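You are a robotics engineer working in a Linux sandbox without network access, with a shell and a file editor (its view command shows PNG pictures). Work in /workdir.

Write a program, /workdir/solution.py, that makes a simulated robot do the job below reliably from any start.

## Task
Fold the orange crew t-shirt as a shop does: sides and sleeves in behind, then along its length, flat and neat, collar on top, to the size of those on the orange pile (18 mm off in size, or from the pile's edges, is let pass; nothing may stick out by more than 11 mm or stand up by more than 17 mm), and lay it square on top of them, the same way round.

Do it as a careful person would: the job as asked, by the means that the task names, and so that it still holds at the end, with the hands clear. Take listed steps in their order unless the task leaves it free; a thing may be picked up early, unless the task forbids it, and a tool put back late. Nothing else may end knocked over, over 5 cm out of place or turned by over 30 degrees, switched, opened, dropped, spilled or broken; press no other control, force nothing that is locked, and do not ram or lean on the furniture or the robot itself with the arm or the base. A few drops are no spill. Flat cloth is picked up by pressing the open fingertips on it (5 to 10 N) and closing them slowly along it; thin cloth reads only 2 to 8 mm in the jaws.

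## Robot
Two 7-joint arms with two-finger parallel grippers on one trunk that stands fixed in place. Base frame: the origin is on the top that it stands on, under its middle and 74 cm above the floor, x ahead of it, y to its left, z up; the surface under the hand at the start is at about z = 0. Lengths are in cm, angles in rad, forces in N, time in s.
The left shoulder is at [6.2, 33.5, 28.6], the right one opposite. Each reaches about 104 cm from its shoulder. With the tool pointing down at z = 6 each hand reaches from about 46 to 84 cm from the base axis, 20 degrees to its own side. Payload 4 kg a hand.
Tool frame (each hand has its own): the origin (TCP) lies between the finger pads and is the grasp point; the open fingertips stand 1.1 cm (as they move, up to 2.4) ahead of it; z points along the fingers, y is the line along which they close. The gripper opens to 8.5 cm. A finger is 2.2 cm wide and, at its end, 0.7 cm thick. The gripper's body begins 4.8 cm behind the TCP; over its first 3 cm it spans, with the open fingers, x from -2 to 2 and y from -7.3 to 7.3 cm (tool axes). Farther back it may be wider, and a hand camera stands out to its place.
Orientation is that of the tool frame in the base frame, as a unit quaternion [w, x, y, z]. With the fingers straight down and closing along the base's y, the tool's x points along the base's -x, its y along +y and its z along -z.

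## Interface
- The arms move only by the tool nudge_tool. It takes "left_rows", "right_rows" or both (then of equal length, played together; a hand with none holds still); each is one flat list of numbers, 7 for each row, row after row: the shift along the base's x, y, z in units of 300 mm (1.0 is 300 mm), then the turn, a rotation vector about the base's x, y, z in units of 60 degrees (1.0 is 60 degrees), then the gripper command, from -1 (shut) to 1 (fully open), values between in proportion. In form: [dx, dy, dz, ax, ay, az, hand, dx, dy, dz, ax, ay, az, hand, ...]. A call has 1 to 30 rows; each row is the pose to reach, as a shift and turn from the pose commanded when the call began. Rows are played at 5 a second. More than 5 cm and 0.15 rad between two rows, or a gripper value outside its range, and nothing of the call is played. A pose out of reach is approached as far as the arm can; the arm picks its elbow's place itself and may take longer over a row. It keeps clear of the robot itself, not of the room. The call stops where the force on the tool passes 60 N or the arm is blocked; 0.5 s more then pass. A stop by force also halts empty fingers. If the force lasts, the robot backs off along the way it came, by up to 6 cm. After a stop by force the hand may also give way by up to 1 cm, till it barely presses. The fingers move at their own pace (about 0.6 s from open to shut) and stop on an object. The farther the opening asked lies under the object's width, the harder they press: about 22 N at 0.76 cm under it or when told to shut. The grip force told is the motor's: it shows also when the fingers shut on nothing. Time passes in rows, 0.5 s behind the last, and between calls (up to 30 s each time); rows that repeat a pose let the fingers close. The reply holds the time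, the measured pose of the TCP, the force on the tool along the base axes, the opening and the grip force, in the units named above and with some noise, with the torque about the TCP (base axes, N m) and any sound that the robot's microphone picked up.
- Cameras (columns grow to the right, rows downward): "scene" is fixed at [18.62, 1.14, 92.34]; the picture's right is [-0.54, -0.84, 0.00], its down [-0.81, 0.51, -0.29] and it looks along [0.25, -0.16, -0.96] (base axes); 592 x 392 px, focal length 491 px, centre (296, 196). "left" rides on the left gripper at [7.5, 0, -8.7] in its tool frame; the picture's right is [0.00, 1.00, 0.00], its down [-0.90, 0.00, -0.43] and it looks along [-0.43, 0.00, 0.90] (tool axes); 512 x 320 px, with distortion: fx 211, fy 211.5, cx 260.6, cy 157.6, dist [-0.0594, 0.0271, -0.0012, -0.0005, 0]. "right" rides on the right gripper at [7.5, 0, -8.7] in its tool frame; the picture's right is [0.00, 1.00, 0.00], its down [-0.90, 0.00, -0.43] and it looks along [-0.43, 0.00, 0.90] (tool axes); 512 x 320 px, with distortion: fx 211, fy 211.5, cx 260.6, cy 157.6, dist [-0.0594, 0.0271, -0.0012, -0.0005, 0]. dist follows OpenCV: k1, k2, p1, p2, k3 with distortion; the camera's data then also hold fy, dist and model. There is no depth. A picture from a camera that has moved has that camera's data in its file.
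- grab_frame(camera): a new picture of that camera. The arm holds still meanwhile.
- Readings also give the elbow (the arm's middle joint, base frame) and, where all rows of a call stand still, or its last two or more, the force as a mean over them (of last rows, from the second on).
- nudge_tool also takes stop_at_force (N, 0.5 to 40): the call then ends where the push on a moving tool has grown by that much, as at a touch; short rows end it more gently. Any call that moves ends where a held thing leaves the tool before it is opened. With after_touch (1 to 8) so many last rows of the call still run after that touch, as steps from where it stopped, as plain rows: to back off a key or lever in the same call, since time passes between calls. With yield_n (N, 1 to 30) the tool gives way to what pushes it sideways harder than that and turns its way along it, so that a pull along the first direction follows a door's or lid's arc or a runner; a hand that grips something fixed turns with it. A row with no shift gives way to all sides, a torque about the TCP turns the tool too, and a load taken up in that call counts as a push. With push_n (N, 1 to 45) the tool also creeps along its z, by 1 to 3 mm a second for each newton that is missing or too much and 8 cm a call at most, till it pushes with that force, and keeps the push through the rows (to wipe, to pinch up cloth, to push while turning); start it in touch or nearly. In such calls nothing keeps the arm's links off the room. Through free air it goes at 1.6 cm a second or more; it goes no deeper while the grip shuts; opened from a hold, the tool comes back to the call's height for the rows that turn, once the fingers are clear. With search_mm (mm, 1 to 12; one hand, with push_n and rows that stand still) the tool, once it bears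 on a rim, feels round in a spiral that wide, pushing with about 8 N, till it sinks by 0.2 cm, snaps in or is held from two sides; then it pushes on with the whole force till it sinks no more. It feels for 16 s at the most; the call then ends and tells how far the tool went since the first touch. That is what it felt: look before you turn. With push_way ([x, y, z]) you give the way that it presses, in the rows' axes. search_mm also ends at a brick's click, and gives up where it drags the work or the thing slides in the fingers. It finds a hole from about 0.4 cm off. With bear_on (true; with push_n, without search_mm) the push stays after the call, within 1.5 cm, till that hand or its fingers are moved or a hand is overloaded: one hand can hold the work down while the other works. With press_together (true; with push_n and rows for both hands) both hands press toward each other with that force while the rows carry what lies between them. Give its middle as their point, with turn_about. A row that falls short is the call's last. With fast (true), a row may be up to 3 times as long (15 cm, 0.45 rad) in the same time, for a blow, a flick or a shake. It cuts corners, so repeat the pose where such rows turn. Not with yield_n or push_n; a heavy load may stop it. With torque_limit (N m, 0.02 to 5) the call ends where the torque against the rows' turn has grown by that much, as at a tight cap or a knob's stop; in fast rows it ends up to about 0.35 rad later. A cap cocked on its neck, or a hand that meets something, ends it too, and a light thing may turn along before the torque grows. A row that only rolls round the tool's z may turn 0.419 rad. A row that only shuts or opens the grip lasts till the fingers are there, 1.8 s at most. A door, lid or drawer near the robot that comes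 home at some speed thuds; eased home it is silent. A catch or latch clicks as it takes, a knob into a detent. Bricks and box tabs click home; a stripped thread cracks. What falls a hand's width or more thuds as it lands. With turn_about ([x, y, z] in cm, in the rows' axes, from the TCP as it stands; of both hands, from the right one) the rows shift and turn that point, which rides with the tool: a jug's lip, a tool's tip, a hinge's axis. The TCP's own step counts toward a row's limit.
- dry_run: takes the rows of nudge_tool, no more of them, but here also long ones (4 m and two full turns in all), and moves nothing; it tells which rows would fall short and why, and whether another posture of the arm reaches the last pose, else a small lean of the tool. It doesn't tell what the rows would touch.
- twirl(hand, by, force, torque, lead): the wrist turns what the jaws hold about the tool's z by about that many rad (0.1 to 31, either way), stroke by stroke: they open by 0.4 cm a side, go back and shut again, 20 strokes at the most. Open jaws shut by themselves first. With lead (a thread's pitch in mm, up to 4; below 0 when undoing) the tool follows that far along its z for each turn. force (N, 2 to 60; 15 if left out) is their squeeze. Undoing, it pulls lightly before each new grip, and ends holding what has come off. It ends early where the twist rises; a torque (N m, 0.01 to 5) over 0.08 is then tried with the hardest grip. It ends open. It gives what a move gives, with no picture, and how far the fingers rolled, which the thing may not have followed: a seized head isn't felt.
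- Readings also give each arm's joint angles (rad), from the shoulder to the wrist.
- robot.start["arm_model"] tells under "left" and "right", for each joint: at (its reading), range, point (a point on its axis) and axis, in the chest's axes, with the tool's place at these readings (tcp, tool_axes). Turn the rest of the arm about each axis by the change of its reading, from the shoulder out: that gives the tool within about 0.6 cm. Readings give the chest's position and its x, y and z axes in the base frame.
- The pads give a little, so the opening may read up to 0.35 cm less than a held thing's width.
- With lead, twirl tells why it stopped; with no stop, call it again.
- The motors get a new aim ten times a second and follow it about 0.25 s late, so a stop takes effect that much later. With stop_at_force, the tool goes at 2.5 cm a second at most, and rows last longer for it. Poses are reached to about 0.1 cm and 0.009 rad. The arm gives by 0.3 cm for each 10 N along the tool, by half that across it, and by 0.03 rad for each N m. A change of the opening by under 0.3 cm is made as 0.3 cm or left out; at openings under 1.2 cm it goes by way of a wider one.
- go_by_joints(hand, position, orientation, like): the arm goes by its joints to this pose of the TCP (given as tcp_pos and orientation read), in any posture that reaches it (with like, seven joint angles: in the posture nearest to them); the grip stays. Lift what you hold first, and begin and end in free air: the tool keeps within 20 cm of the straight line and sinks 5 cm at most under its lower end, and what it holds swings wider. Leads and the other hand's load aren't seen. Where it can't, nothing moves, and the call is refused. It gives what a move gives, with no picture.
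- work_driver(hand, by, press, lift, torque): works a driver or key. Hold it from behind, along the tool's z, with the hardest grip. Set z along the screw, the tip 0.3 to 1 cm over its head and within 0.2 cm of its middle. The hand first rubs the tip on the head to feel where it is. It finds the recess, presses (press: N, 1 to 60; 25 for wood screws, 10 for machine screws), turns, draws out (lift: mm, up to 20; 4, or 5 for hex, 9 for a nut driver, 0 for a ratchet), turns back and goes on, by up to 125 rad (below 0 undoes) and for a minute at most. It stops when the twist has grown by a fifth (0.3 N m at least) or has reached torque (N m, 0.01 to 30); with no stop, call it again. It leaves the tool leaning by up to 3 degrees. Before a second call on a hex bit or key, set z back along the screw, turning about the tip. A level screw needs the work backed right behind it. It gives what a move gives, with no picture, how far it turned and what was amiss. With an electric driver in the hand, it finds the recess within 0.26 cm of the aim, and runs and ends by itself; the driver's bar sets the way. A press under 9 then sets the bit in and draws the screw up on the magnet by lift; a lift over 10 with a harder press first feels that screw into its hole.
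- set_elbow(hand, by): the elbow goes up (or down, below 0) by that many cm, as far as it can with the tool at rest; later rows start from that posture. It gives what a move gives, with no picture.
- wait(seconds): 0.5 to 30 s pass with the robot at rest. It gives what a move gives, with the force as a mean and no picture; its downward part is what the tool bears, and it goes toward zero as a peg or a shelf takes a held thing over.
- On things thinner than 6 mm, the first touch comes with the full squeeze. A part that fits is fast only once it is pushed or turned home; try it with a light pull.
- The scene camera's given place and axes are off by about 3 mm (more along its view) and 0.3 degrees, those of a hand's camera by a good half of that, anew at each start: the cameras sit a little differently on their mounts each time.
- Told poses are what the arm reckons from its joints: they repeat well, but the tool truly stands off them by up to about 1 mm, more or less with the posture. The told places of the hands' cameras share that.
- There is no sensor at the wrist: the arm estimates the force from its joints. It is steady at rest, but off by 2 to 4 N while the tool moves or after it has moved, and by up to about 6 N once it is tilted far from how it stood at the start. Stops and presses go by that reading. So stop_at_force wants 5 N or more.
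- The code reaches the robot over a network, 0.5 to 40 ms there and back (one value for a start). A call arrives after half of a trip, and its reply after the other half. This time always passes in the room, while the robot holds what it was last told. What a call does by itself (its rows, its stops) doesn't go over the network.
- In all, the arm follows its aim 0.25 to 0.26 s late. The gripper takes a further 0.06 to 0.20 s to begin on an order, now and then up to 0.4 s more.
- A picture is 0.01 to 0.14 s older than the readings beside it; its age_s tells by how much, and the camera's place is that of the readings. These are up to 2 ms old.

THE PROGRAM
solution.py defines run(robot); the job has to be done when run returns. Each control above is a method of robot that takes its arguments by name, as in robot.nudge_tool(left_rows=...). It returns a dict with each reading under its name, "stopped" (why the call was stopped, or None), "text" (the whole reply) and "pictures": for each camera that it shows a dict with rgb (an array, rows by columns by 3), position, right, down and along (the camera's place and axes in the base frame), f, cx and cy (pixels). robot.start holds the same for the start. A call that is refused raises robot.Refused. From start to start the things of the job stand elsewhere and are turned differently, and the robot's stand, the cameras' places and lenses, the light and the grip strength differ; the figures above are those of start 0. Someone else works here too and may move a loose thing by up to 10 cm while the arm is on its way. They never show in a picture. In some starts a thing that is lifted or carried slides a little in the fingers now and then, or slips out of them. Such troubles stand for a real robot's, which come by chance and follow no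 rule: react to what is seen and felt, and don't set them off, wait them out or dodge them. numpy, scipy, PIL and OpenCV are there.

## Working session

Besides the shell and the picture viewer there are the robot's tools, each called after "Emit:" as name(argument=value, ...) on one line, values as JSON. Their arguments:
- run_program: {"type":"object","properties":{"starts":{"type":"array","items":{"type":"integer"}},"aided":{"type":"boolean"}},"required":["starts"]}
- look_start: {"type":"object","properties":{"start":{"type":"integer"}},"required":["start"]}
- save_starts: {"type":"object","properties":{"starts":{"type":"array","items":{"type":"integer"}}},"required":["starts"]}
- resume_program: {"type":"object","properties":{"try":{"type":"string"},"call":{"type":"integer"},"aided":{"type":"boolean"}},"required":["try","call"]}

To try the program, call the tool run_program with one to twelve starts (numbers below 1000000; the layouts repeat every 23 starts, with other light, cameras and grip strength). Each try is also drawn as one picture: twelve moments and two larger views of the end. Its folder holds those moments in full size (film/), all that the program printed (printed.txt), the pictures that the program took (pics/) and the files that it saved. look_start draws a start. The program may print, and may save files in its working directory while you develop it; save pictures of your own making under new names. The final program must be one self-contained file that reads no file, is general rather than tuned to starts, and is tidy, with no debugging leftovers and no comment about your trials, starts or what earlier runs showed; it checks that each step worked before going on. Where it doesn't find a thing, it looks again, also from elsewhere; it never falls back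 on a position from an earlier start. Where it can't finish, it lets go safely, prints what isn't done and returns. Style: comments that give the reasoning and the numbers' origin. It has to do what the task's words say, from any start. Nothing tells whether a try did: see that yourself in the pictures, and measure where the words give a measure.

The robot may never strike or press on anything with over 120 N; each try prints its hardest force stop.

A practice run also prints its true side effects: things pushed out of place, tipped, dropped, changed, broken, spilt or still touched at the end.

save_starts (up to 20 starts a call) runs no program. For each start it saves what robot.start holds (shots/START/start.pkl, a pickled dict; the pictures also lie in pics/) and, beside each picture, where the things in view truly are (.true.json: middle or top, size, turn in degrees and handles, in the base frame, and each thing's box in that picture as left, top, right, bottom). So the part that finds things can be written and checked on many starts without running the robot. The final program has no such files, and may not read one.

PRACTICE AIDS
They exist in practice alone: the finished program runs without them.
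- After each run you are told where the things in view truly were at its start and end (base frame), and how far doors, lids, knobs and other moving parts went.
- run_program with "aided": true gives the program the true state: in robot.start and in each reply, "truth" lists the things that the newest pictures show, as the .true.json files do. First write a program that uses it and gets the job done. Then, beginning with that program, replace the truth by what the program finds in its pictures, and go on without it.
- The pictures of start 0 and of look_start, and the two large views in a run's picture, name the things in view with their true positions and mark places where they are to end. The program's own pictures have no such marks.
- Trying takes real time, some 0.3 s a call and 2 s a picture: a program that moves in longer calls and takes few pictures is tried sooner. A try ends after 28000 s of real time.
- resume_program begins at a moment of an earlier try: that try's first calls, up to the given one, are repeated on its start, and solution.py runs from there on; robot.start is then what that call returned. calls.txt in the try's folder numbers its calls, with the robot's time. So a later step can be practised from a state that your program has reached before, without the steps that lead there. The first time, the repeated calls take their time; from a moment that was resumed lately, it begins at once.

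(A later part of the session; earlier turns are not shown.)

```bash
cd /workdir && wc -l src/*.py dev/*.py dev/*.sh && cat src/a_base.py src/b_rig.py
```

```text
   244 src/a_base.py
   323 src/b_rig.py
   161 src/c_see.py
   197 src/d_bench.py
   146 src/e_shirt.py
   431 src/f_hands.py
   344 src/g_job.py
    19 dev/cmp.py
    26 dev/data.py
    55 dev/dbg.py
    53 dev/dbg2.py
    77 dev/exp0.py
    89 dev/exp1.py
    56 dev/exp10.py
    16 dev/exp11.py
    40 dev/exp2.py
    19 dev/exp3.py
    18 dev/exp4.py
    32 dev/exp5.py
    28 dev/exp6.py
    22 dev/exp7.py
    81 dev/exp8.py
    38 dev/exp9.py
     8 dev/films.py
    23 dev/geo.py
    21 dev/hooks.py
    26 dev/kin.py
    21 dev/lay.py
    78 dev/lib.py
    20 dev/maps.py
    35 dev/mock.py
     5 dev/mockres.py
    18 dev/pk.py
     8 dev/plans.py
    16 dev/reach.py
    10 dev/setup.py
    18 dev/sheet.py
    53 dev/sim.py
    31 dev/st.py
    16 dev/t1.py
    15 dev/t10.py
    37 dev/t11.py
    25 dev/t12.py
     5 dev/t13.py
    18 dev/t14.py
     6 dev/t15.py
    17 dev/t2.py
    10 dev/t3.py
    20 dev/t4.py
    12 dev/t5.py
     8 dev/t6.py
    33 dev/t7.py
    10 dev/t8.py
    19 dev/t9.py
    15 dev/tops.py
    12 dev/tt.py
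     3 dev/lg.sh
    14 dev/mk.sh
     3 dev/res.sh
  3204 total
import itertools

import cv2
import numpy as np
from scipy import ndimage, optimize
from scipy.spatial.transform import Rotation

HANDS = ("left", "right")
OTHER = {"left": "right", "right": "left"}
UP = np.array([0.0, 0.0, 1.0])
OPEN = 8.5                      # the gripper's full opening


class Trouble(Exception):
    """A step did not work; the shirt is looked at anew."""


# ------------------------------------------------------------------ geometry

def unit(v):
    v = np.asarray(v, float)
    return v / np.maximum(np.linalg.norm(v, axis=-1, keepdims=True), 1e-9)


def norm(v):
    return np.linalg.norm(v, axis=-1)


def dot(a, b):
    return (a * b).sum(-1)


def at(xy, z=0.0):
    """The point over xy at the height z."""
    return np.array([xy[0], xy[1], z], float)


def heading(degrees):
    return np.stack([np.cos(np.radians(degrees)), np.sin(np.radians(degrees))], -1)


def bearing(v):
    return np.degrees(np.arctan2(v[..., 1], v[..., 0]))


def left_of(v):
    return np.stack([-v[..., 1], v[..., 0]], -1)


def wrap(degrees):
    return (degrees + 180.0) % 360.0 - 180.0


def short(value, wanted):
    """By how much a value falls short of the one wanted."""
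    return np.maximum(wanted - value, 0.0)


def turned(v, degrees):
    c, s = heading(degrees)
    return np.asarray(v, float) @ np.array([[c, s], [-s, c]])


class Frame:
    """An origin on the top and two directions; as arrays, many frames at once."""

    def __init__(self, origin, first, second):
        self.origin, self.first, self.second = (np.array(v, float) for v in (origin, first, second))

    def __getitem__(self, i):
        return Frame(self.origin[i], self.first[i], self.second[i])

    def way(self, uv):
        """Directions in the frame as directions on the top."""
        uv = np.asarray(uv, float)
        first, second = (v if uv.ndim == 1 else v[..., None, :] for v in (self.first, self.second))
        return uv[..., :1] * first + uv[..., 1:] * second

    def world(self, uv):
        return self.way(uv) + (self.origin if np.ndim(uv) == 1 else self.origin[..., None, :])

    def local(self, xy):
        return np.stack([dot(xy - self.origin, v) for v in (self.first, self.second)], -1)

    def moved(self, pivot, shift, degrees):
        """This frame, shifted and turned about a point of its own."""
        first = heading(bearing(self.first) + degrees)
        second = left_of(first) * np.expand_dims(self.handedness(), -1)
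        return Frame(self.world(pivot) + shift - pivot[0] * first - pivot[1] * second, first, second)

    def handedness(self):
        return np.sign(dot(left_of(self.first), self.second))


def facing(xy, degrees):
    return Frame(xy, heading(degrees), heading(degrees + 90))


def spin(axis, degrees):
    return Rotation.from_rotvec(unit(axis) * np.radians(degrees)).as_matrix()


def turns(axis, angles):
    """Rotation matrices about one unit axis, for an array of angles in rad."""
    k = np.cross(np.eye(3), axis)
    a = np.asarray(angles, float)[..., None, None]
    return np.eye(3) + np.sin(a) * k + (1 - np.cos(a)) * (k @ k)


def turn_between(r0, r1):
    return Rotation.from_matrix(r1 @ np.swapaxes(r0, -1, -2)).as_rotvec()


def tool_down(closing, lean=(0.0, 0.0)):
    """The tool pointing down and closing along a level direction, then leaned:
    the fingers point toward `lean`, by as many degrees as that vector is long."""
    y = at(unit(closing))
    r = np.column_stack([np.cross(y, -UP), y, -UP])
    return spin(np.cross(at(lean), UP), norm(lean)) @ r if norm(lean) > 1e-6 else r


def fingertip(opening):
    """How far the fingertips stand ahead of the TCP. They swing on 5.7 cm links;
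    the arc is fitted to the given 1.1 cm (open) and 2.4 cm (shut)."""
    return 1.1 + 5.715 * (np.sqrt(1 - (opening / 11.43 - 0.103) ** 2) - 0.767)


def tips_at(point, r, opening):
    """The TCP that sets the fingertips (2.2 cm wide) down on a point."""
    return point - r[:, 2] * fingertip(opening) + UP * 1.1 * abs(r[2, 0])


# ---------------------------------------------------------------- kinematics

UPPER_ARM, FOREARM, WRIST_TO_TCP = 42.1, 31.45, 30.95      # from the arm model
CAMERA_PLACE = np.array([7.5, 0.0, -8.7])                   # in the tool frame
CAMERA_PITCH = 25.6             # degrees by which it looks in toward the fingers

# The hand as spheres in the tool frame (x, y, z, radius): fingers, knuckles,
# body, flange, hand camera, and the housing that stands out behind that.
HAND_SPHERES = np.array([
    [0, 1.6, 0.5, 1.6], [0, -1.6, 0.5, 1.6], [0, 3.8, -5.5, 3.0], [0, -3.8, -5.5, 3.0],
    [0, 0, -10.5, 4.3], [0, 0, -17, 4.5], [0, 0, -24, 4.5],
    [7.7, 0, -10, 2.8], [5.5, 2.3, -16.5, 3.0], [5.5, -2.3, -16.5, 3.0]])
ARM_RADII = np.array([5.2] * 4 + [5.2] * 4 + [5.8] + [4.6] * 3 + [5.2])
RADII = np.r_[ARM_RADII, HAND_SPHERES[:, 3]]
N_COLUMN, ELBOW = 4, 8          # the first spheres are the fixed column


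class Arm:
    """One arm's kinematics, for many postures at once (rows of seven angles)."""

    def __init__(self, start, hand):
        model = start["arm_model"][hand]
        chest = np.array(start["chest position"])
        self.reading = np.array(model["at"])
        self.low, self.high = np.array(model["range"]).T
        self.points = np.array(model["point"]) + chest
        self.axes = unit(model["axis"])
        self.tcp = np.array(model["tcp"]) + chest
        self.tool = Rotation.from_matrix(np.array(model["tool_axes"]).T).as_matrix()
        _, self.upright, points, axes = (v[0] for v in self.forward(np.zeros((1, 7))))
        self.shoulder = at(points[0], points[1, 2])
        # Upright, the joints' axes alternate between +-z and +-y.
        self.signs = np.sign(axes[:, 1] + axes[:, 2])

    def forward(self, q):
        """TCP, tool axes, and each joint's point and axis."""
        r, shift = np.tile(np.eye(3), (len(q), 1, 1)), np.zeros((len(q), 3))
        points, axes = [], []
        for i in range(7):
            points.append(r @ self.points[i] + shift)
            axes.append(r @ self.axes[i])
            r = r @ turns(self.axes[i], q[:, i] - self.reading[i])
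            shift = points[i] - r @ self.points[i]
        return r @ self.tcp + shift, r @ self.tool, np.stack(points, 1), np.stack(axes, 1)

    def follow(self, q, p, r, steps=2):
        """Least joint motion to a nearby pose: this is how the arm plays rows."""
        for _ in range(steps):
            tcp, tool, points, axes = self.forward(q)
            error = np.concatenate([(p - tcp) / 100, 0.3 * turn_between(tool, r)], 1)
            jac = np.concatenate([np.cross(axes, tcp[:, None] - points) / 100, 0.3 * axes], 2)
            damped = np.swapaxes(jac, 1, 2) @ jac + 1e-4 * np.eye(6)
            q = q + (jac @ np.linalg.solve(damped, error[..., None]))[..., 0]
            q = np.clip(q, self.low, self.high)
        return q

    def postures(self, p, r, swivel):
        """Elbow-up postures for poses, the elbow swung by `swivel` rad about the
        line from the shoulder to the wrist."""
        def zyz(m):
            return (np.arctan2(m[:, 1, 2], m[:, 0, 2]), np.arccos(np.clip(m[:, 2, 2], -1, 1)),
                    np.arctan2(m[:, 2, 1], -m[:, 2, 0]))

        y = np.array([0.0, 1.0, 0.0])
        line = p - WRIST_TO_TCP * r[:, :, 2] - self.shoulder
        d = np.clip(norm(line), 15.0, UPPER_ARM + FOREARM - 0.1)
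        elbow = np.arccos((d ** 2 - UPPER_ARM ** 2 - FOREARM ** 2) / (2 * UPPER_ARM * FOREARM))
        raised = np.arctan2(FOREARM * np.sin(elbow), UPPER_ARM + FOREARM * np.cos(elbow))
        pitch = np.arccos(unit(line)[:, 2]) - raised
        upper = (Rotation.from_rotvec(unit(line) * swivel[:, None]).as_matrix()
                 @ turns(UP, np.arctan2(line[:, 1], line[:, 0])) @ turns(y, pitch))
        a, b, c = zyz(upper)
        back = np.abs(c) > np.pi / 2            # the same posture with less twist
        first = np.c_[a + np.pi * back, np.where(back, -b, b), c + np.pi * back]
        wrist = zyz(np.swapaxes(upper @ turns(y, elbow), 1, 2) @ r @ self.upright.T)
        q = np.c_[first, elbow, np.column_stack(wrist)] * self.signs
        return self.follow((q + np.pi) % (2 * np.pi) - np.pi, p, r, 3)

    def spheres(self, q):
        """Centres of the spheres (see RADII) that stand for the arm and hand."""
        tcp, tool, points, _ = self.forward(q)
        shoulder, elbow, wrist = points[:, 1], points[:, 3], points[:, 5]
        arm = [self.shoulder * [1, 1, f] + 0 * tcp for f in (0.1, 0.4, 0.7, 1.0)]
        arm += [shoulder + (elbow - shoulder) * f for f in (0.2, 0.4, 0.6, 0.8, 1.0)]
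        arm += [elbow + (wrist - elbow) * f for f in (0.25, 0.5, 0.75, 1.0)]
        hand = tcp[:, None] + HAND_SPHERES[:, :3] @ np.swapaxes(tool, 1, 2)
        return np.concatenate([np.stack(arm, 1), hand], 1)

    def outward(self, xy):
        return unit(np.asarray(xy)[:2] - self.shoulder[:2])

    def easy_lean(self, p, wish=(0.0, 0.0), way=None, limit=90.0):
        """The lean of the tool (a vector as in tool_down) nearest to `wish` with which
        the arm is at ease at p: elbow neither stretched nor shut nor behind the
        shoulder, wrist not bent to its stop. It departs from `wish` by `limit`
        degrees at most, along `way` (else toward or away from the shoulder)."""
        change = np.arange(-limit, limit + 1, 2.0)
        leans = wish + change[:, None] * (self.outward(p) if way is None else way)
        size = np.radians(norm(leans))
        pointing = np.c_[unit(leans) * np.sin(size)[:, None], -np.cos(size)]
        line = p - WRIST_TO_TCP * pointing - self.shoulder
        d = norm(line)
        elbow = np.arccos(np.clip((d ** 2 - UPPER_ARM ** 2 - FOREARM ** 2)
                                  / (2 * UPPER_ARM * FOREARM), -1, 1))
        out = unit(line[:, :2])
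        pitch = np.arctan2((line[:, :2] * self.outward(p)).sum(1), line[:, 2]) - np.arctan2(
            FOREARM * np.sin(elbow), UPPER_ARM + FOREARM * np.cos(elbow))
        forearm = np.c_[out * np.sin(pitch + elbow)[:, None], np.cos(pitch + elbow)]
        wrist = np.arccos(np.clip((forearm * pointing).sum(1), -1, 1))
        cost = (np.radians(np.abs(change)) + short(70, d) + short(d, 31)
                + 20 * short(1.8, wrist) + 5 * short(pitch, 0))
        return leans[np.argmin(cost)]


# -------------------------------------------------------------------- motion

ROW_SHIFT, ROW_TURN = 4.8, 0.14     # just under a row's limits (5 cm, 0.15 rad)
SWIVELS = np.array([0.0, 0.3, -0.3, 0.6, -0.6, 0.9, -0.9])


class Plan:
    """For each hand that takes part: its poses, the posture to begin in, and a note
    on which of its ways was picked. A plan for cloth also has the hands' holds, the
    frame that it ends in, and its kind."""
    holds = frame = kind = None

    def __init__(self, cost, poses, postures, notes):
        self.cost, self.poses, self.postures, self.notes = cost, poses, postures, notes

    def __len__(self):
        return len(next(iter(self.poses.values())))

    def leg(self, k):
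        return {h: poses[k] for h, poses in self.poses.items()}


class Rig:
    """The two arms: checks moves on the model, then plays them."""

    def __init__(self, robot):
        self.robot = robot
        self.reply = robot.start
        self.arms = {h: Arm(robot.start, h) for h in HANDS}
        self.walls = []             # (normal, offset): the room is where normal . xy < offset
        self.block = None           # the pile, while the hands are to keep off it
        self.aim = {h: self.pose(h) for h in HANDS}
        self.grip = {h: OPEN for h in HANDS}

    # Readings

    def pose(self, hand):
        w, x, y, z = self.reply[hand + "_orientation"]
        return np.array(self.reply[hand + "_tcp_pos"]), Rotation.from_quat([x, y, z, w]).as_matrix()

    def joints(self, hand):
        return np.array([self.reply[hand + "_joint angles"]])

    def spheres(self, hand):
        return self.arms[hand].spheres(self.joints(hand))

    def force(self, hand):
        return np.array(self.reply[hand + "_wrist_force"])

    def opening(self, hand):
        return self.reply[hand + "_opening"]

    # Checking moves. Costs under 1 are comfort; from 1 on a move is not made.

    def strain(self, hand, q, spheres):
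        """Cost of postures: joints near their stops, links near the walls, the top, the
        pile or the camera's mast, the hand near its own column."""
        arm = self.arms[hand]
        margin = np.minimum(q - arm.low, arm.high - q)
        cost = (short(margin, 0.2) / 0.15).max(1) ** 2
        moving, radii = spheres[:, N_COLUMN:], RADII[N_COLUMN:]
        for normal, offset in self.walls:
            gap = offset - moving[..., :2] @ normal - radii
            cost += (short(gap.min(1), 8.0) / 5.0) ** 2
        gap = spheres[:, len(ARM_RADII) + 4:, 2] - HAND_SPHERES[4:, 3]      # all but the fingers
        cost += (short(gap.min(1), 4.5) / 2.5) ** 2
        # The mast's foot stands on the base axis, 6 cm in radius and 15 cm high; its
        # pole rises 9 cm behind that.
        foot = norm(moving - np.clip(moving, [-9, 0, 0], [0, 0, 12])) - 6.0
        pole = norm(moving[..., :2] - (-9, 0)) - 4.0
        cost += (short((np.minimum(foot, pole) - radii).min(1), 4.0) / 3.0) ** 2
        if self.block:
            gap = np.hypot(short(0, self.block.distance(moving[..., :2])), short(self.block.top, moving[..., 2])) - radii
            cost += (short(gap.min(1), 3.0) / 2.5) ** 2
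        hand_part = spheres[:, len(ARM_RADII):]
        gap = (norm(hand_part[:, :, None] - spheres[:, None, :N_COLUMN + 2])
               - HAND_SPHERES[:, 3, None] - RADII[:N_COLUMN + 2])
        cost += (short(gap.min((1, 2)), 5.0) / 3.0) ** 2
        return cost

    @staticmethod
    def crowding(a, b):
        """Cost of the two arms' nearness; they are to stay 2 cm apart."""
        gap = norm(a[:, :, None] - b[:, None]) - RADII[:, None] - RADII
        return (short(gap.min((1, 2)), 7.0) / 5.0) ** 2

    def trial(self, hand, ways, start=None):
        """Play one hand's ways, each (price, poses, note), on the model, from every
        elbow place (or from the posture `start`). Returns the playable ones, best
        first, as (cost, way, first posture, spheres at each pose)."""
        if not ways:
            return []
        arm, swivels = self.arms[hand], SWIVELS if start is None else SWIVELS[:1]
        p, r = (np.repeat([[pose[i] for pose in way[1]] for way in ways], len(swivels), 0) for i in (0, 1))
        swivel = np.tile(swivels, len(ways))
        first = q = arm.postures(p[:, 0], r[:, 0], swivel) if start is None else np.repeat(start, len(p), 0)
        worst, track = np.zeros(len(p)), []
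        for k in range(p.shape[1]):
            j = max(k - 1, 0)
            shift, turn = p[:, k] - p[:, j], turn_between(r[:, j], r[:, k])
            # Steps of 15 cm or 0.5 rad are short enough for the linear model.
            parts = int(max(norm(shift).max() / 15, norm(turn).max() / 0.5)) + 1
            for f in np.arange(1, parts + 1) / parts:
                goal = p[:, j] + shift * f
                q = arm.follow(q, goal, Rotation.from_rotvec(turn * f).as_matrix() @ r[:, j], 3)
                spheres = arm.spheres(q)
                missed = short(0.3, norm(arm.forward(q)[0] - goal)) * 3
                worst = np.maximum(worst, self.strain(hand, q, spheres) + missed)
                if worst.min() >= 1:
                    return []
            track.append(spheres)
        cost = worst + 0.1 * swivel ** 2 + np.repeat([way[0] for way in ways], len(swivels))
        cost = np.where(worst < 1, cost + 0.02 * np.abs(first - self.joints(hand)).max(1), np.inf)
        rank = cost.reshape(len(ways), -1).argsort(1).argsort(1).ravel()    # of each way, the three best
        track = np.stack(track, 1)
        return [(cost[i], ways[i // len(swivels)], first[i], track[i])
                for i in np.argsort(cost) if worst[i] < 1 and rank[i] < 3]

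    def rehearse(self, ways, breadth=24):
        """The best plan from ways for one hand or both, or None."""
        tried = {}
        for h in ways:
            tried[h] = self.trial(h, ways[h])[:breadth]
            if not tried[h]:
                return None
        best, least = None, np.inf
        for picks in itertools.product(*tried.values()):
            cost = sum(pick[0] for pick in picks)
            if cost < least and len(picks) == 2:
                near = self.crowding(picks[0][3], picks[1][3]).max()
                cost += near if near < 1 else np.inf
            if cost < least:
                best, least = dict(zip(ways, picks)), cost
        if best is None:
            return None
        return Plan(least, {h: v[1][1] for h, v in best.items()}, {h: v[2] for h, v in best.items()},
                    {h: v[1][2] for h, v in best.items()})

    def choose(self, prices, build, traits=None, tries=100):
        """Rehearse candidates, the cheapest first; build(i) gives one's ways. Those whose
        traits are like a tried one's are put back. Returns the index and the plan of the best."""
        found, order = None, np.array(prices, float)
        while tries > 0 and order.min() < (found[1].cost - 0.05 if found else 12.0):
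            i = order.argmin()
            order[i], tries = np.inf, tries - 1
            if traits is not None:
                order += 0.15 * (norm(traits - traits[i]) < 1)
            plan = self.rehearse(build(i))
            if plan:
                plan.cost += prices[i]
                if found is None or plan.cost < found[1].cost:
                    found = (i, plan)
                if plan.cost < prices[i] + 3:
                    tries = min(tries, 20)
        if found is None:
            raise Trouble("the arms do not reach")
        return found

    def reach(self, hand, xy, way=None, z=2.0, wish=0.0, limit=36.0):
        """A rough price for a hand at xy, z. Its wrist should be 31 to 69 cm from the
        shoulder; for that the tool may lean along `way` (else as it likes), best by
        `wish` degrees. The columns and the mast's foot want 18 cm."""
        shoulder = self.arms[hand].shoulder
        line = xy - shoulder[:2]
        ahead = norm(line) if way is None else dot(line, way)
        lean = np.linspace(-limit, limit, 13)
        back, up = WRIST_TO_TCP * heading(lean).T[::-1]
        d = np.sqrt(dot(line, line)[..., None] - 2 * ahead[..., None] * back + back ** 2 + (z + up - shoulder[2]) ** 2)
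        price = (short(d, 31) / 4) ** 2 + (short(69, d) / 3.5) ** 2 + ((lean - wish) / 70) ** 2
        return (price.min(-1) + (short(norm(line), 18) / 6) ** 2 + (short(np.hypot(norm(xy), z), 19) / 6) ** 2
                + (short(norm(xy - self.arms[OTHER[hand]].shoulder[:2]), 18) / 4) ** 2)

    def tangle(self, places):
        """A rough price for both hands at once: seen from above, the arms should stay
        20 cm apart and not cross."""
        gaps, crossed = [], True
        for hand, side in zip(HANDS, (1, -1)):
            own, other = (places[h] - self.arms[hand].shoulder[:2] for h in (hand, OTHER[hand]))
            gaps.append(norm(other - own * np.clip(dot(other, own) / dot(own, own), 0, 1)[..., None]))
            crossed = crossed & (side * dot(other, left_of(own)) > 0)
        return (short(np.minimum(*gaps) * np.where(crossed, -1, 1), 20) / 13) ** 2

    # Playing moves

    def play(self, *legs, **options):
        """Straight legs, one after the other. A leg maps a hand to (place, axes,
        opening), where None or nothing keeps a value; "step" shortens its rows and
        "rows" is their least number. Returns why the arms stopped early, or None."""
        hands = [h for h in HANDS if any(h in leg for leg in legs)]
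        now = {h: (*self.aim[h], self.grip[h]) for h in hands}
        path = []
        for leg in legs:
            new = {h: tuple(old if value is None else value for value, old
                            in zip((*leg.get(h, ()), None, None, None), now[h])) for h in hands}
            turn = {h: turn_between(now[h][1], new[h][1]) for h in hands}
            size = 3 if options.get("fast") else 1
            n = max(max(norm(new[h][0] - now[h][0]) / leg.get("step", ROW_SHIFT * size),
                        norm(turn[h]) / (ROW_TURN * size)) for h in hands)
            n = max(int(np.ceil(n)), leg.get("rows", 1))
            for f in np.arange(1, n + 1) / n:
                path.append({h: (now[h][0] + (new[h][0] - now[h][0]) * f,
                                 Rotation.from_rotvec(turn[h] * f).as_matrix() @ now[h][1],
                                 now[h][2] + (new[h][2] - now[h][2]) * f) for h in hands})
            now = new
        for i in range(0, len(path), 30):
            part = path[i:i + 30]
            rows = {h + "_rows": [float(v) for p, r, w in (row[h] for row in part) for v in (
                *((p - self.aim[h][0]) / 30), *(turn_between(self.aim[h][1], r) / (np.pi / 3)),
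                np.clip(2 * w / OPEN - 1, -1, 1))] for h in hands}
            self.reply = self.robot.nudge_tool(**rows, **options)
            stopped = self.reply["stopped"]
            for h in hands:
                p, r, self.grip[h] = part[-1][h]
                self.aim[h] = (p, r)
                if norm(self.pose(h)[0] - p) > 2.0 or norm(turn_between(self.pose(h)[1], r)) > 0.12:
                    stopped = stopped or "the pose was not reached"
            if stopped:
                self.aim = {h: self.pose(h) for h in HANDS}
                return stopped
        return None

    def withdraw(self, *legs):
        """Move hands that are meant to be empty: cloth leaving them is no fault."""
        for leg in legs:
            stopped = self.play(leg)
            if stopped and "left the tool" in stopped:
                stopped = self.play(leg)
            if stopped:
                raise Trouble(stopped)

    def move(self, *legs, **options):
        stopped = self.play(*legs, **options)
        if stopped:
            raise Trouble(stopped)

    def swing(self, hand, q):
        """Take an empty hand to a posture by its joints."""
        p, r = (v[0] for v in self.arms[hand].forward(q[None])[:2])
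        x, y, z, w = Rotation.from_matrix(r).as_quat()
        try:
            self.reply = self.robot.go_by_joints(
                hand=hand, position=p.tolist(), orientation=[w, x, y, z], like=q.tolist())
        except self.robot.Refused as why:
            raise Trouble(str(why))
        self.aim[hand] = (p, r)
        if self.reply["stopped"] or norm(self.pose(hand)[0] - p) > 1.5:
            self.aim[hand] = self.pose(hand)
            raise Trouble(self.reply["stopped"] or "the posture was not reached")

    def way_cost(self, hand, q0, q1, other):
        """Cost of the joints' straight way past the other arm's spheres."""
        q = q0 + (q1 - q0) * np.linspace(0, 1, 13)[1:, None]
        spheres = self.arms[hand].spheres(q)
        low = short((spheres[:, N_COLUMN:, 2] - RADII[N_COLUMN:]).min(1), 6.0) / 2
        return (self.strain(hand, q, spheres) + self.crowding(spheres, other) + low).max()

    def rests(self, hand):
        """Postures in which a hand is out of the way, on its own side."""
        arm = self.arms[hand]
        side = np.sign(arm.shoulder[1])
        poses = []
        for azimuth, height in itertools.product((0, 20, -15, 45, 70), (35, 50)):
            out = heading(side * azimuth)
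            p = at(arm.shoulder[:2] + 42 * out, height)
            poses.append((p, tool_down(-left_of(out), arm.easy_lean(p))))
        p, r = (np.array(v) for v in zip(*poses))
        return arm.postures(p, r, np.zeros(len(p)))

    def take_up(self, postures):
        """Bring the empty hands into postures, one after the other and if need be
        by way of a rest, so that neither meets the other."""
        now = {h: self.joints(h)[0] for h in HANDS}
        routes = [[(h, postures[h]) for h in order] for order in itertools.permutations(postures)]
        routes += [[(h, q)] + route for route in list(routes) for h in HANDS for q in self.rests(h)]

        def cost(route):
            q, total = dict(now), 0.05 * len(route)
            for h, goal in route:
                total += self.way_cost(h, q[h], goal, self.arms[OTHER[h]].spheres(q[OTHER[h]][None]))
                q[h] = goal
            return total

        direct = min(routes[:len(postures)], key=cost)
        for h, goal in direct if cost(direct) < 0.6 else min(routes, key=cost):
            if np.abs(goal - self.joints(h)[0]).max() > 0.01:
                self.swing(h, goal)

    def make_room(self, hand, q, poses):
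        """A posture for the other hand that is clear of this one's coming poses."""
        arm, track = self.arms[hand], [q[None]]
        for (p0, r0), (p1, r1) in zip(poses, poses[1:]):
            for f in (0.25, 0.5, 0.75, 1.0):
                r = Rotation.from_rotvec(turn_between(r0, r1) * f).as_matrix() @ r0
                track.append(arm.follow(track[-1], (p0 + (p1 - p0) * f)[None], r[None], 3))
        swept = arm.spheres(np.concatenate(track))
        other = OTHER[hand]
        options = np.concatenate([self.joints(other), self.rests(other)])
        spheres = self.arms[other].spheres(options)
        cost = [self.crowding(swept, s[None]).max() for s in spheres]
        cost = cost + self.strain(other, options, spheres) + 0.002 * np.arange(len(options))
        return options[np.argmin(cost)]

    def begin(self, plan):
        """Take up a plan's first poses; a hand without a part makes room."""
        postures = dict(plan.postures)
        if len(postures) == 1:
            (hand, poses), = plan.poses.items()
            postures[OTHER[hand]] = self.make_room(hand, postures[hand], poses)
        self.take_up(postures)

    def raise_elbows(self):
        """An elbow that is swung far out may be near a wall; straight up it is not."""
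        for h, arm in self.arms.items():
            p, r = self.pose(h)
            top = arm.spheres(arm.postures(p[None], r[None], np.zeros(1)))[0, ELBOW, 2]
            if top - self.reply[h + "_elbow"][2] > 3:
                self.reply = self.robot.set_elbow(hand=h, by=float(top - self.reply[h + "_elbow"][2] - 1))

    def picture(self, camera):
        pic = dict(self.robot.grab_frame(camera=camera)["pictures"][camera])
        return Picture(pic, camera, {h: self.spheres(h)[0] for h in HANDS})
```

```bash
cd /workdir && cat src/g_job.py
```

```text
# ------------------------------------------------------------------- the job

SWINGS = (0, 35, -35)           # a corner can be pinched from several sides

# The side folds. The first is the line that the hands hold; a fold's bend takes up
# cloth, so that line lies 1.1 cm farther out than the edge that it makes.
FOLD = HALF_WIDTH + 1.1
SHOULDER = np.array([np.interp(FOLD, (5.6, 14.5), (47.7, 43.3)), FOLD])
FOLD_HANDS = np.array([(SHOULDER[0] - 2.2, HALF_WIDTH - 1.4), (1.8, HALF_WIDTH - 1.4)])
TURN_BACK = 22.3                # the fingertips' height at the turn that makes the second

# The last fold: where the hands hold, and their way as (toward the hem, height, trail).
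TUCK_GRIP = 6.7
TUCK = ((0, 6, 0), (9, 15, 0), (18, 22, 0), (28, 17, 0), (39, 7, 0), (42, 4.2, 15), (46, 5.7, 15), (46, 14, 0))


def side_folds(begin):
    """The stops (as in Lay) that fold both sides in. Held by the first fold's line, the
    shirt hangs with that side dropped behind it. Its far side is drawn onto the top,
    front down; then the hands turn back and lay the body over it, front up."""
    z, b = TURN_BACK + fingertip(0.0), TURN_BACK - 1
    return [(begin, 42, 0), (b - 10, z + 1.6, 0), (b, z, 0), (b - 4, z - 1.4, 0), (0.4 * b, 0.55 * z, 10), (0.0, 3.6, 20)]


def fold_holds():
    """Holds on the first fold's line, at the shoulder and the hem, in the shirt's frame."""
    return [Hold(point, out, 1.8, 4.0, (0, 1), (0, 20, -20))
            for point, out in ((SHOULDER - (0.4, 0), (1, 0)), ((0.0, FOLD), (-1, 0)))]


def mirrored(frames):
    return Frame(frames.origin, frames.first, -frames.second)


class Job(Hands):
    """The steps from the heap to the pile."""

    def __init__(self, robot):
        super().__init__(robot)
        self.last, self.left_at = None, []      # the last lay, if it went well, and where it let go
        self.lanes = self.by_edge = 0           # lays of these kinds in a row
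        self.misses = []                        # holds with which a lay failed

    # The bench and the pile

    def survey(self):
        """Map the bench and find the pile. Returns where the shirt seems to be."""
        rig, bench = self.rig, self.bench
        spheres = {h: rig.spheres(h)[0] for h in HANDS}
        pictures = [Picture(data, camera, spheres) for camera, data in rig.robot.start["pictures"].items()]
        bench.find_edge(pictures)
        bench.learn(pictures)
        rig.raise_elbows()
        # The middle of the strip that both hands work on, then to its left and right.
        middle = np.array([40.0, 0.0])
        middle -= bench.normal * short(bench.depth(middle), 22)
        for shift in (15, 45, -20):
            place = middle + bench.along * min(shift, rig.walls[1][1] - middle @ bench.along - 25)
            new = self.pictures_of(place, bench.along, 58, 20)
            bench.find_edge(new)
            pictures += new
            view = TopView(pictures, bench, np.array([35.0, 15.0]), np.array([75.0, 105.0]), 3.0, cell=0.5)
            if self.measure_pile(find_slab(view)[0].centre):
                view = TopView(pictures, bench, np.array([35.0, 15.0]), np.array([75.0, 105.0]), 1.5, bench.pile.box(1.5), 0.5)
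                try:
                    return Cloth(view, bench).centre
                except Trouble:
                    return middle
        raise Trouble("the pile was not found")

    def measure_pile(self, near):
        """Look at the pile from close above; at first also from aside, for its height."""
        bench = self.bench
        top = 4.0 if bench.pile is None else bench.pile.top
        for _ in range(2):
            above = self.picture_of(near, 42)
            slab, likeness = find_slab(TopView([above], bench, near, 32, top - 1), near, 15)
            if likeness > 0.7 and norm(slab.centre - near) < 6:
                break
            near = slab.centre
        if likeness < 0.7:
            return False
        if bench.pile is None:
            aside = self.picture_of(slab.centre, 42, offset=-16 * self.rig.arms[above.camera].outward(slab.centre))
            height, agreement = print_height([above, aside], slab)
            top = height + 0.6 if agreement > 0.8 else top      # the print lies in a slight hollow
        # A folded shirt is widest about 1.7 cm under its top.
        view = TopView([above], bench, slab.centre, 22, top - 1.7)
        slab = fit_slab(view, find_slab(view, slab.centre, 4)[0])
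        self.rig.block = bench.pile = Slab(slab.centre, slab.along, slab.size, top)
        self.note("pile", slab.centre, bearing(slab.along), slab.size, top, likeness)
        return True

    def see_shirt(self, centre, long_way=None, height=58.0, name=""):
        """Find the whole shirt, looking first at `centre`."""
        bench = self.bench
        long_way = bench.along if long_way is None else long_way
        pictures, cloth = [], None
        elsewhere = iter((35, -35, 70, -70))
        while len(pictures) < 12:
            pictures += self.pictures_of(centre, long_way, height)
            under = TopView(pictures[-2:], bench, bench.pile.centre, 16, bench.pile.top - 1.7, cell=0.5)
            u, v = np.moveaxis(bench.pile.local(under.grid.xy), -1, 0)
            plain = (bench.pile.distance(under.grid.xy) < -2.5) & ((u < -3) | (np.abs(v) > 7))
            if (plain & under.known & ~under.cloth).sum() * under.grid.cell ** 2 > 15:
                self.measure_pile(bench.pile.centre)        # bare top shows there: it was moved
            try:
                cloth = Cloth(TopView(pictures, bench, centre, 55, 0.5, bench.pile.box(1.5)), bench)
            except Trouble:
                centre = centre + bench.along * next(elsewhere, 0)
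                continue
            if (cloth.unseen < 4 and norm(cloth.centre - centre) < 20) or len(pictures) >= 6:
                break
            if len(pictures) >= 4:
                pictures.append(self.rig.picture("scene"))
            centre, long_way = cloth.centre, turned(long_way, 0 if len(pictures) < 4 else 60)
        if cloth is None:
            raise Trouble("the shirt was not found")
        self.show(cloth, name)
        return cloth

    def show(self, *what):
        pass

    # Where to work

    def tuck_room(self, strips):
        """A price for the room that the last fold takes. The collar may hang a little over
        the top's edge before it, and the fold itself afterwards."""
        bench, xy = self.bench, strips.world(along_rim(STRIP * [1.42, 1] - (20, 0), 4.0))
        u = strips.local(np.moveaxis(xy, -2, 0))[..., 0].T
        depth = bench.depth(xy) + np.interp(u, (-20, -10, 35, LENGTH), (2, 0, 0, 5))
        return ((short(np.minimum(bench.clear(xy), bench.pile.distance(xy)).min(-1), 3.0) / 2.5) ** 2
                + (short(depth.min(-1), 4.0) / 4) ** 2 + short(bench.fence(xy).min(-1), 0.0) / 10)

    def find_stations(self):
        """Try the last fold on the model at many places; keep those where it can be done."""
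        rig, middle = self.rig, np.array([LENGTH / 2, 0.0])
        xy = self.bench.grid.xy[::2, ::2].reshape(-1, 2)
        xy = xy[(np.maximum(*(rig.reach(h, xy) for h in HANDS)) < 3) & (self.bench.room(xy) > HALF_WIDTH)]
        place, turn = (v.ravel() for v in np.meshgrid(range(len(xy)), Lay.TURNS))
        strips = facing(xy[place] - middle[0] * heading(turn), turn)
        efforts = []
        for hands in (HANDS, HANDS[::-1]):
            efforts.append(0.0)
            for ahead, z, way in ((0, 2, strips.second), (18, 22, None), (44, 4, None)):
                places = {h: strips.world(middle + (-ahead, v)) for h, v in zip(hands, (TUCK_GRIP, -TUCK_GRIP))}
                efforts[-1] += sum(rig.reach(h, xy, way, z) for h, xy in places.items()) / 2 + rig.tangle(places) / 4
        order, traits, found = np.min(efforts, 0) + self.tuck_room(strips), np.c_[xy[place] / 8, strips.first * 3.5], {}
        for _ in range(90):
            i = order.argmin()
            order += 0.5 * (norm(traits - traits[i]) < 1)
            order[i] = np.inf
            try:
                found[i] = self.plan_tuck(strips[i]).cost
            except Trouble:
                continue
        if not found:
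            raise Trouble("there is no room for the last fold")
        self.stations, self.station_prices = strips[list(found)], np.array(list(found.values()))
        self.note("stations", len(found), np.sort(self.station_prices)[::8])

    def station_price(self, strips):
        """The price of the last fold for shirts in these frames, with a slide before it."""
        middle = np.array([LENGTH / 2, 0.0])
        shift = norm(strips.world(middle)[:, None] - self.stations.world(middle))
        turn = np.abs(wrap(bearing(strips.first)[:, None] - bearing(self.stations.first)))
        slide = np.minimum(shift / 8 + turn / 30, 0.5) + shift / 60 + turn_price(1.5 * turn)
        return (self.station_prices / 2 + slide).min(1)

    def plan_lays(self):
        """Price the four kinds of lay, the last first: each must leave the shirt where
        the hands can go on with it."""
        rig, bench, home = self.rig, self.bench, self.home()
        self.find_stations()

        def lying(xy):
            return bench.cramp(xy) + (norm(xy.mean(-2) - home) / 45) ** 2

        def trailing(frames, hang, draw):       # a short draw leaves the far end nearer
            return Frame(frames.world((0, -short(draw - 4, hang))), frames.first, frames.second)

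        def folded(frames, _):
            strips = shirt_in(frames, *FOLD_HANDS)
            rim = strips.world(along_rim(STRIP, 8.0))
            return lying(rim) / 2 + (short(bench.room(rim).min(1), 3.5) / 3) ** 2 + self.station_price(strips)

        def opened(frames, draw):
            shirt = shirt_in(trailing(frames, 41, draw), SEAM, HEM)
            far_half = spread_over(OUTLINE[OUTLINE[:, 1] < 0])
            return (lying(shirt.world(np.r_[far_half, spread_over(STRIP * [1, 0.5])])) + self.fold.onward(shirt) / 2
                    + self.pinch_price(mirrored(shirt), *fold_holds()))

        def halved(frames, draw):
            half, far = DIAGONAL / 2 - 1, min(34, draw - 4)
            pairs = [(Hold((-side * 3, far - 4), (0, 1), swings=SWINGS), Hold((side * half, 1), (side, 0), swings=SWINGS)) for side in (1, -1)]
            return (lying(frames.world(spread_over(np.array([(half, 0), (14, far), (-14, far), (-half, 0)]))))
                    + sum(np.minimum(self.pinch_price(frames, *pair), 3.0) for pair in pairs) / 2)

        def long(frames, draw):
            far = min(55, draw - 5)
            ends = (Hold((0, far), (0, 1), swings=SWINGS), Hold((0, -1), (0, -1), swings=SWINGS))
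            onward = [self.diagonal.onward(Frame(frames.origin, frames.second * a, frames.first * b)) for a in (1, -1) for b in (1, -1)]
            return (lying(frames.world(spread_over(np.array([(0, 0), (9, 15), (9, far - 10), (0, far), (-9, far - 10), (-9, 15)]))))
                    + self.pinch_price(frames, *ends) + np.min(onward, 0))

        def draws(hang, *options):
            return [(drawn_out(hang, draw), price) for draw, price in options]

        self.fold = Lay(rig, bench, norm(np.subtract(*FOLD_HANDS)), ((side_folds(-6), 0), (side_folds(-1), 0.3)), folded)
        self.side = Lay(rig, bench, norm(SEAM - HEM) - 3, draws(41, (47, 0), (39, 0.3), (32, 0.7), (26, 1.5)), opened)
        self.diagonal = Lay(rig, bench, DIAGONAL - 5, draws(34, (40, 0), (32, 0.3), (25, 0.9)), halved)
        self.lane = Lay(rig, bench, 0, draws(57, (64, 0), (56, 0.4), (48, 1.2)), long)

    # Spreading the shirt and folding its sides

    def edge_hold(self, cloth, k, bite=3.0):
        return Hold(cloth.rim[k], cloth.out[k], bite, bite + 2, swings=SWINGS)

    def corner(self, cloth, merit):
        """The rim's point with the most merit, sharp corners preferred. A little chance
        keeps a pinch that has failed from being tried again just so."""
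        merit = merit - 12 * cloth.share - 3 * short(self.bench.room(cloth.rim + cloth.out * 2), 1.5) - 30 * ~cloth.true_edge
        merit -= short(1.5, np.minimum(*(self.rig.reach(h, cloth.rim) for h in HANDS))) * 5
        return (merit - sum(8.0 * (norm(cloth.rim - miss) < 4) for miss in self.misses[-3:])).argmax()

    def face_price(self, cloth, holds, kind):
        """For a lay that leaves the front underneath. The side that is up now stays up
        where the cloth ends on the same side of the holds."""
        same = np.sign(left_of(holds[0].point - holds[1].point) @ (cloth.centre - holds[1].point))
        sure = self.last in (self.side, self.fold) and cloth.area > 1100
        if cloth.print_area > 8:
            return 1.5 * (kind.frames.handedness() != same)
        return (4.0 if sure else 0.6) * (kind.frames.handedness() == same)

    def plan_fold(self, cloth, shirt):
        """The lay that folds both sides in, if the shirt's +v side lies flat enough."""
        fits = [cloth.fit(shirt, hold.point) for hold in fold_holds()]
        holds = [hold.placed(frame) for hold, (frame, _) in zip(fold_holds(), fits)]
        gap, span = max(gap for _, gap in fits), norm(holds[0].point - holds[1].point)
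        self.note("ready", np.array([fits[0][1], fits[1][1], span]))
        if gap > 0.7 or span < 38:
            raise Trouble("the shirt's side is not flat")
        plan = self.plan_lay(holds, self.fold, np.where(self.fold.frames.handedness() == shirt.handedness(), np.inf, 0.0))
        plan.cost += 2 * gap
        return plan

    def plan_side(self, cloth, ends, price):
        """Hung by the two ends of one edge, the shirt falls open."""
        holds = [self.edge_hold(cloth, k) for k in ends]
        plan = self.plan_lay(holds, self.side, self.face_price(cloth, holds, self.side))
        plan.cost += price
        return plan

    def edges(self, cloth):
        """Pairs of corners that may be the ends of one edge, with a price, the best first."""
        pairs = []
        for ends in itertools.combinations(cloth.corners, 2):
            a, b = cloth.rim[list(ends)]
            beyond = np.sort([np.mean(sign * (cloth.cells - a) @ left_of(unit(b - a)) > 3) for sign in (1, -1)])[0]
            held = sum(norm(xy - hand) < 8 for xy in (a, b) for hand in self.left_at) > 1
            if 26 < norm(a - b) < 50 and beyond < 0.15:
                pairs.append((abs(norm(a - b) - 41) / 12 + 4 * cloth.share[list(ends)].sum() + 10 * beyond + 1.5 * held, ends))
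        return sorted(pairs)[:3]

    def next_lay(self, cloth):
        """The plan that takes a shirt which is not yet folded farthest on."""
        def best(plans):
            found = []
            for plan, *arguments in plans:
                try:
                    found.append(plan(*arguments))
                except Trouble as why:
                    self.note("no", why)
            return min(found, key=lambda plan: plan.cost, default=None)

        flanks, plan = cloth.flanks()[:2], None
        self.note("flanks", np.array([flank[0] for flank in flanks] + [9, 9]))
        if cloth.print_area > 25:
            plan = best((self.plan_fold, cloth, shirt) for _, shirt, _, _ in flanks)
        # Five lays by an edge that have not opened it: it is tangled, so begin anew.
        if not plan and self.by_edge < 5:
            plan = best((self.plan_side, cloth, (seam, hem), price / 2) for price, _, hem, seam in flanks)
            if not plan and (cloth.area > 900 or self.last not in (None, self.lane)):
                plan = best((self.plan_side, cloth, ends[::way], price) for price, ends in self.edges(cloth) for way in (1,))
        # Hung by one point, the shirt's lowest point is a corner; laid out long, that is its
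        # far end. Hung by that one, the far end is the opposite corner, 53 to 58 cm away.
        far = self.corner(cloth, norm(cloth.rim - self.left_at[0]) if self.last is self.lane else 0.3 * norm(cloth.rim - cloth.centre))
        near = self.corner(cloth, norm(cloth.rim - cloth.rim[far]))
        self.note("length", norm(cloth.rim[far] - cloth.rim[near]))
        if not plan and self.last is self.lane and norm(cloth.rim[far] - cloth.rim[near]) > 55 - 5 * (self.lanes - 1):
            plan = best([(self.plan_lay, [self.edge_hold(cloth, k) for k in (far, near)], self.diagonal)])
        return plan or self.plan_lay([self.edge_hold(cloth, far, 3.0 if self.last is self.lane else 4.0)], self.lane)

    def open_out(self, cloth):
        """Do the next lay. Returns where to look for the shirt then: its middle and its long way."""
        plan = self.next_lay(cloth)
        kind, frame = plan.kind, plan.frame
        missed, self.last = len(self.misses), None
        self.misses += [hold.point for hold in plan.holds.values()]
        self.lay(plan)
        del self.misses[missed:]
        self.last, self.left_at = kind, kind.hands_at(frame, 0.0)
        self.lanes = self.lanes + 1 if kind is self.lane else 0
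        self.by_edge = self.by_edge + (kind is self.side) if kind is not self.lane else 0
        if kind is self.lane:
            return frame.world((0, 27)), frame.second
        return frame.world((0, 10 if kind is self.fold else 17)), frame.first

    # Folding along the length

    def plan_tuck(self, strip, length=LENGTH):
        """The plan for the last fold. The hands lean apart to pass each other."""
        middle = length / 2 - 0.4
        holds = [Hold((middle, side * TUCK_GRIP), (1, 0), 0.0, 7.0, (1, 0), splays=[(0, -lean * side) for lean in (-8, 4, 16, 26)])
                 for side in (1, -1)]
        paths = [[(at(strip.world(hold.point - (ahead, 0)), z), 0, strip.first * trail) for ahead, z, trail in TUCK] for hold in holds]
        plan = self.plan_carry([hold.placed(strip) for hold in holds], paths)
        plan.cost += self.tuck_room(strip) + sum((1 + poses[k][1][2, 2]) for poses in plan.poses.values() for k in (4, 7))
        plan.frame = Frame(strip.world((middle - 30, 0)), -strip.first, -strip.second)
        return plan

    def fold_length(self, strip, length, slides):
        """Fold along the length, or first slide the shirt to where that can be done. Lifted
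        by its middle line just until the hem comes free, and carried on toward the hem, it
        lies down with the hem's half under the collar's. Lifted higher, the sleeves would
        swing out. Returns the plan that was done."""
        try:
            plan = self.plan_tuck(strip, length)
        except Trouble:
            plan = None
        self.note("stay", plan and plan.cost, self.station_prices.min())
        if not plan or plan.cost > self.station_prices.min() + 1.0 + slides / 2:
            plan = self.plan_slide(strip, np.array([(37, 0), (11, 0)]), along_rim(STRIP, 8.0), self.stations, self.station_prices)
            self.slide(plan)
            return plan
        self.note("tuck", list(plan.holds), strip.origin, round(bearing(strip.first)), plan.cost, plan)
        self.pinch(plan, check=False)
        self.rig.move(*(plan.leg(k) for k in range(2, len(plan) - 2)))
        self.check_grip(plan.holds)
        self.let_go([plan.leg(-2), plan.leg(-1)])
        return plan
```

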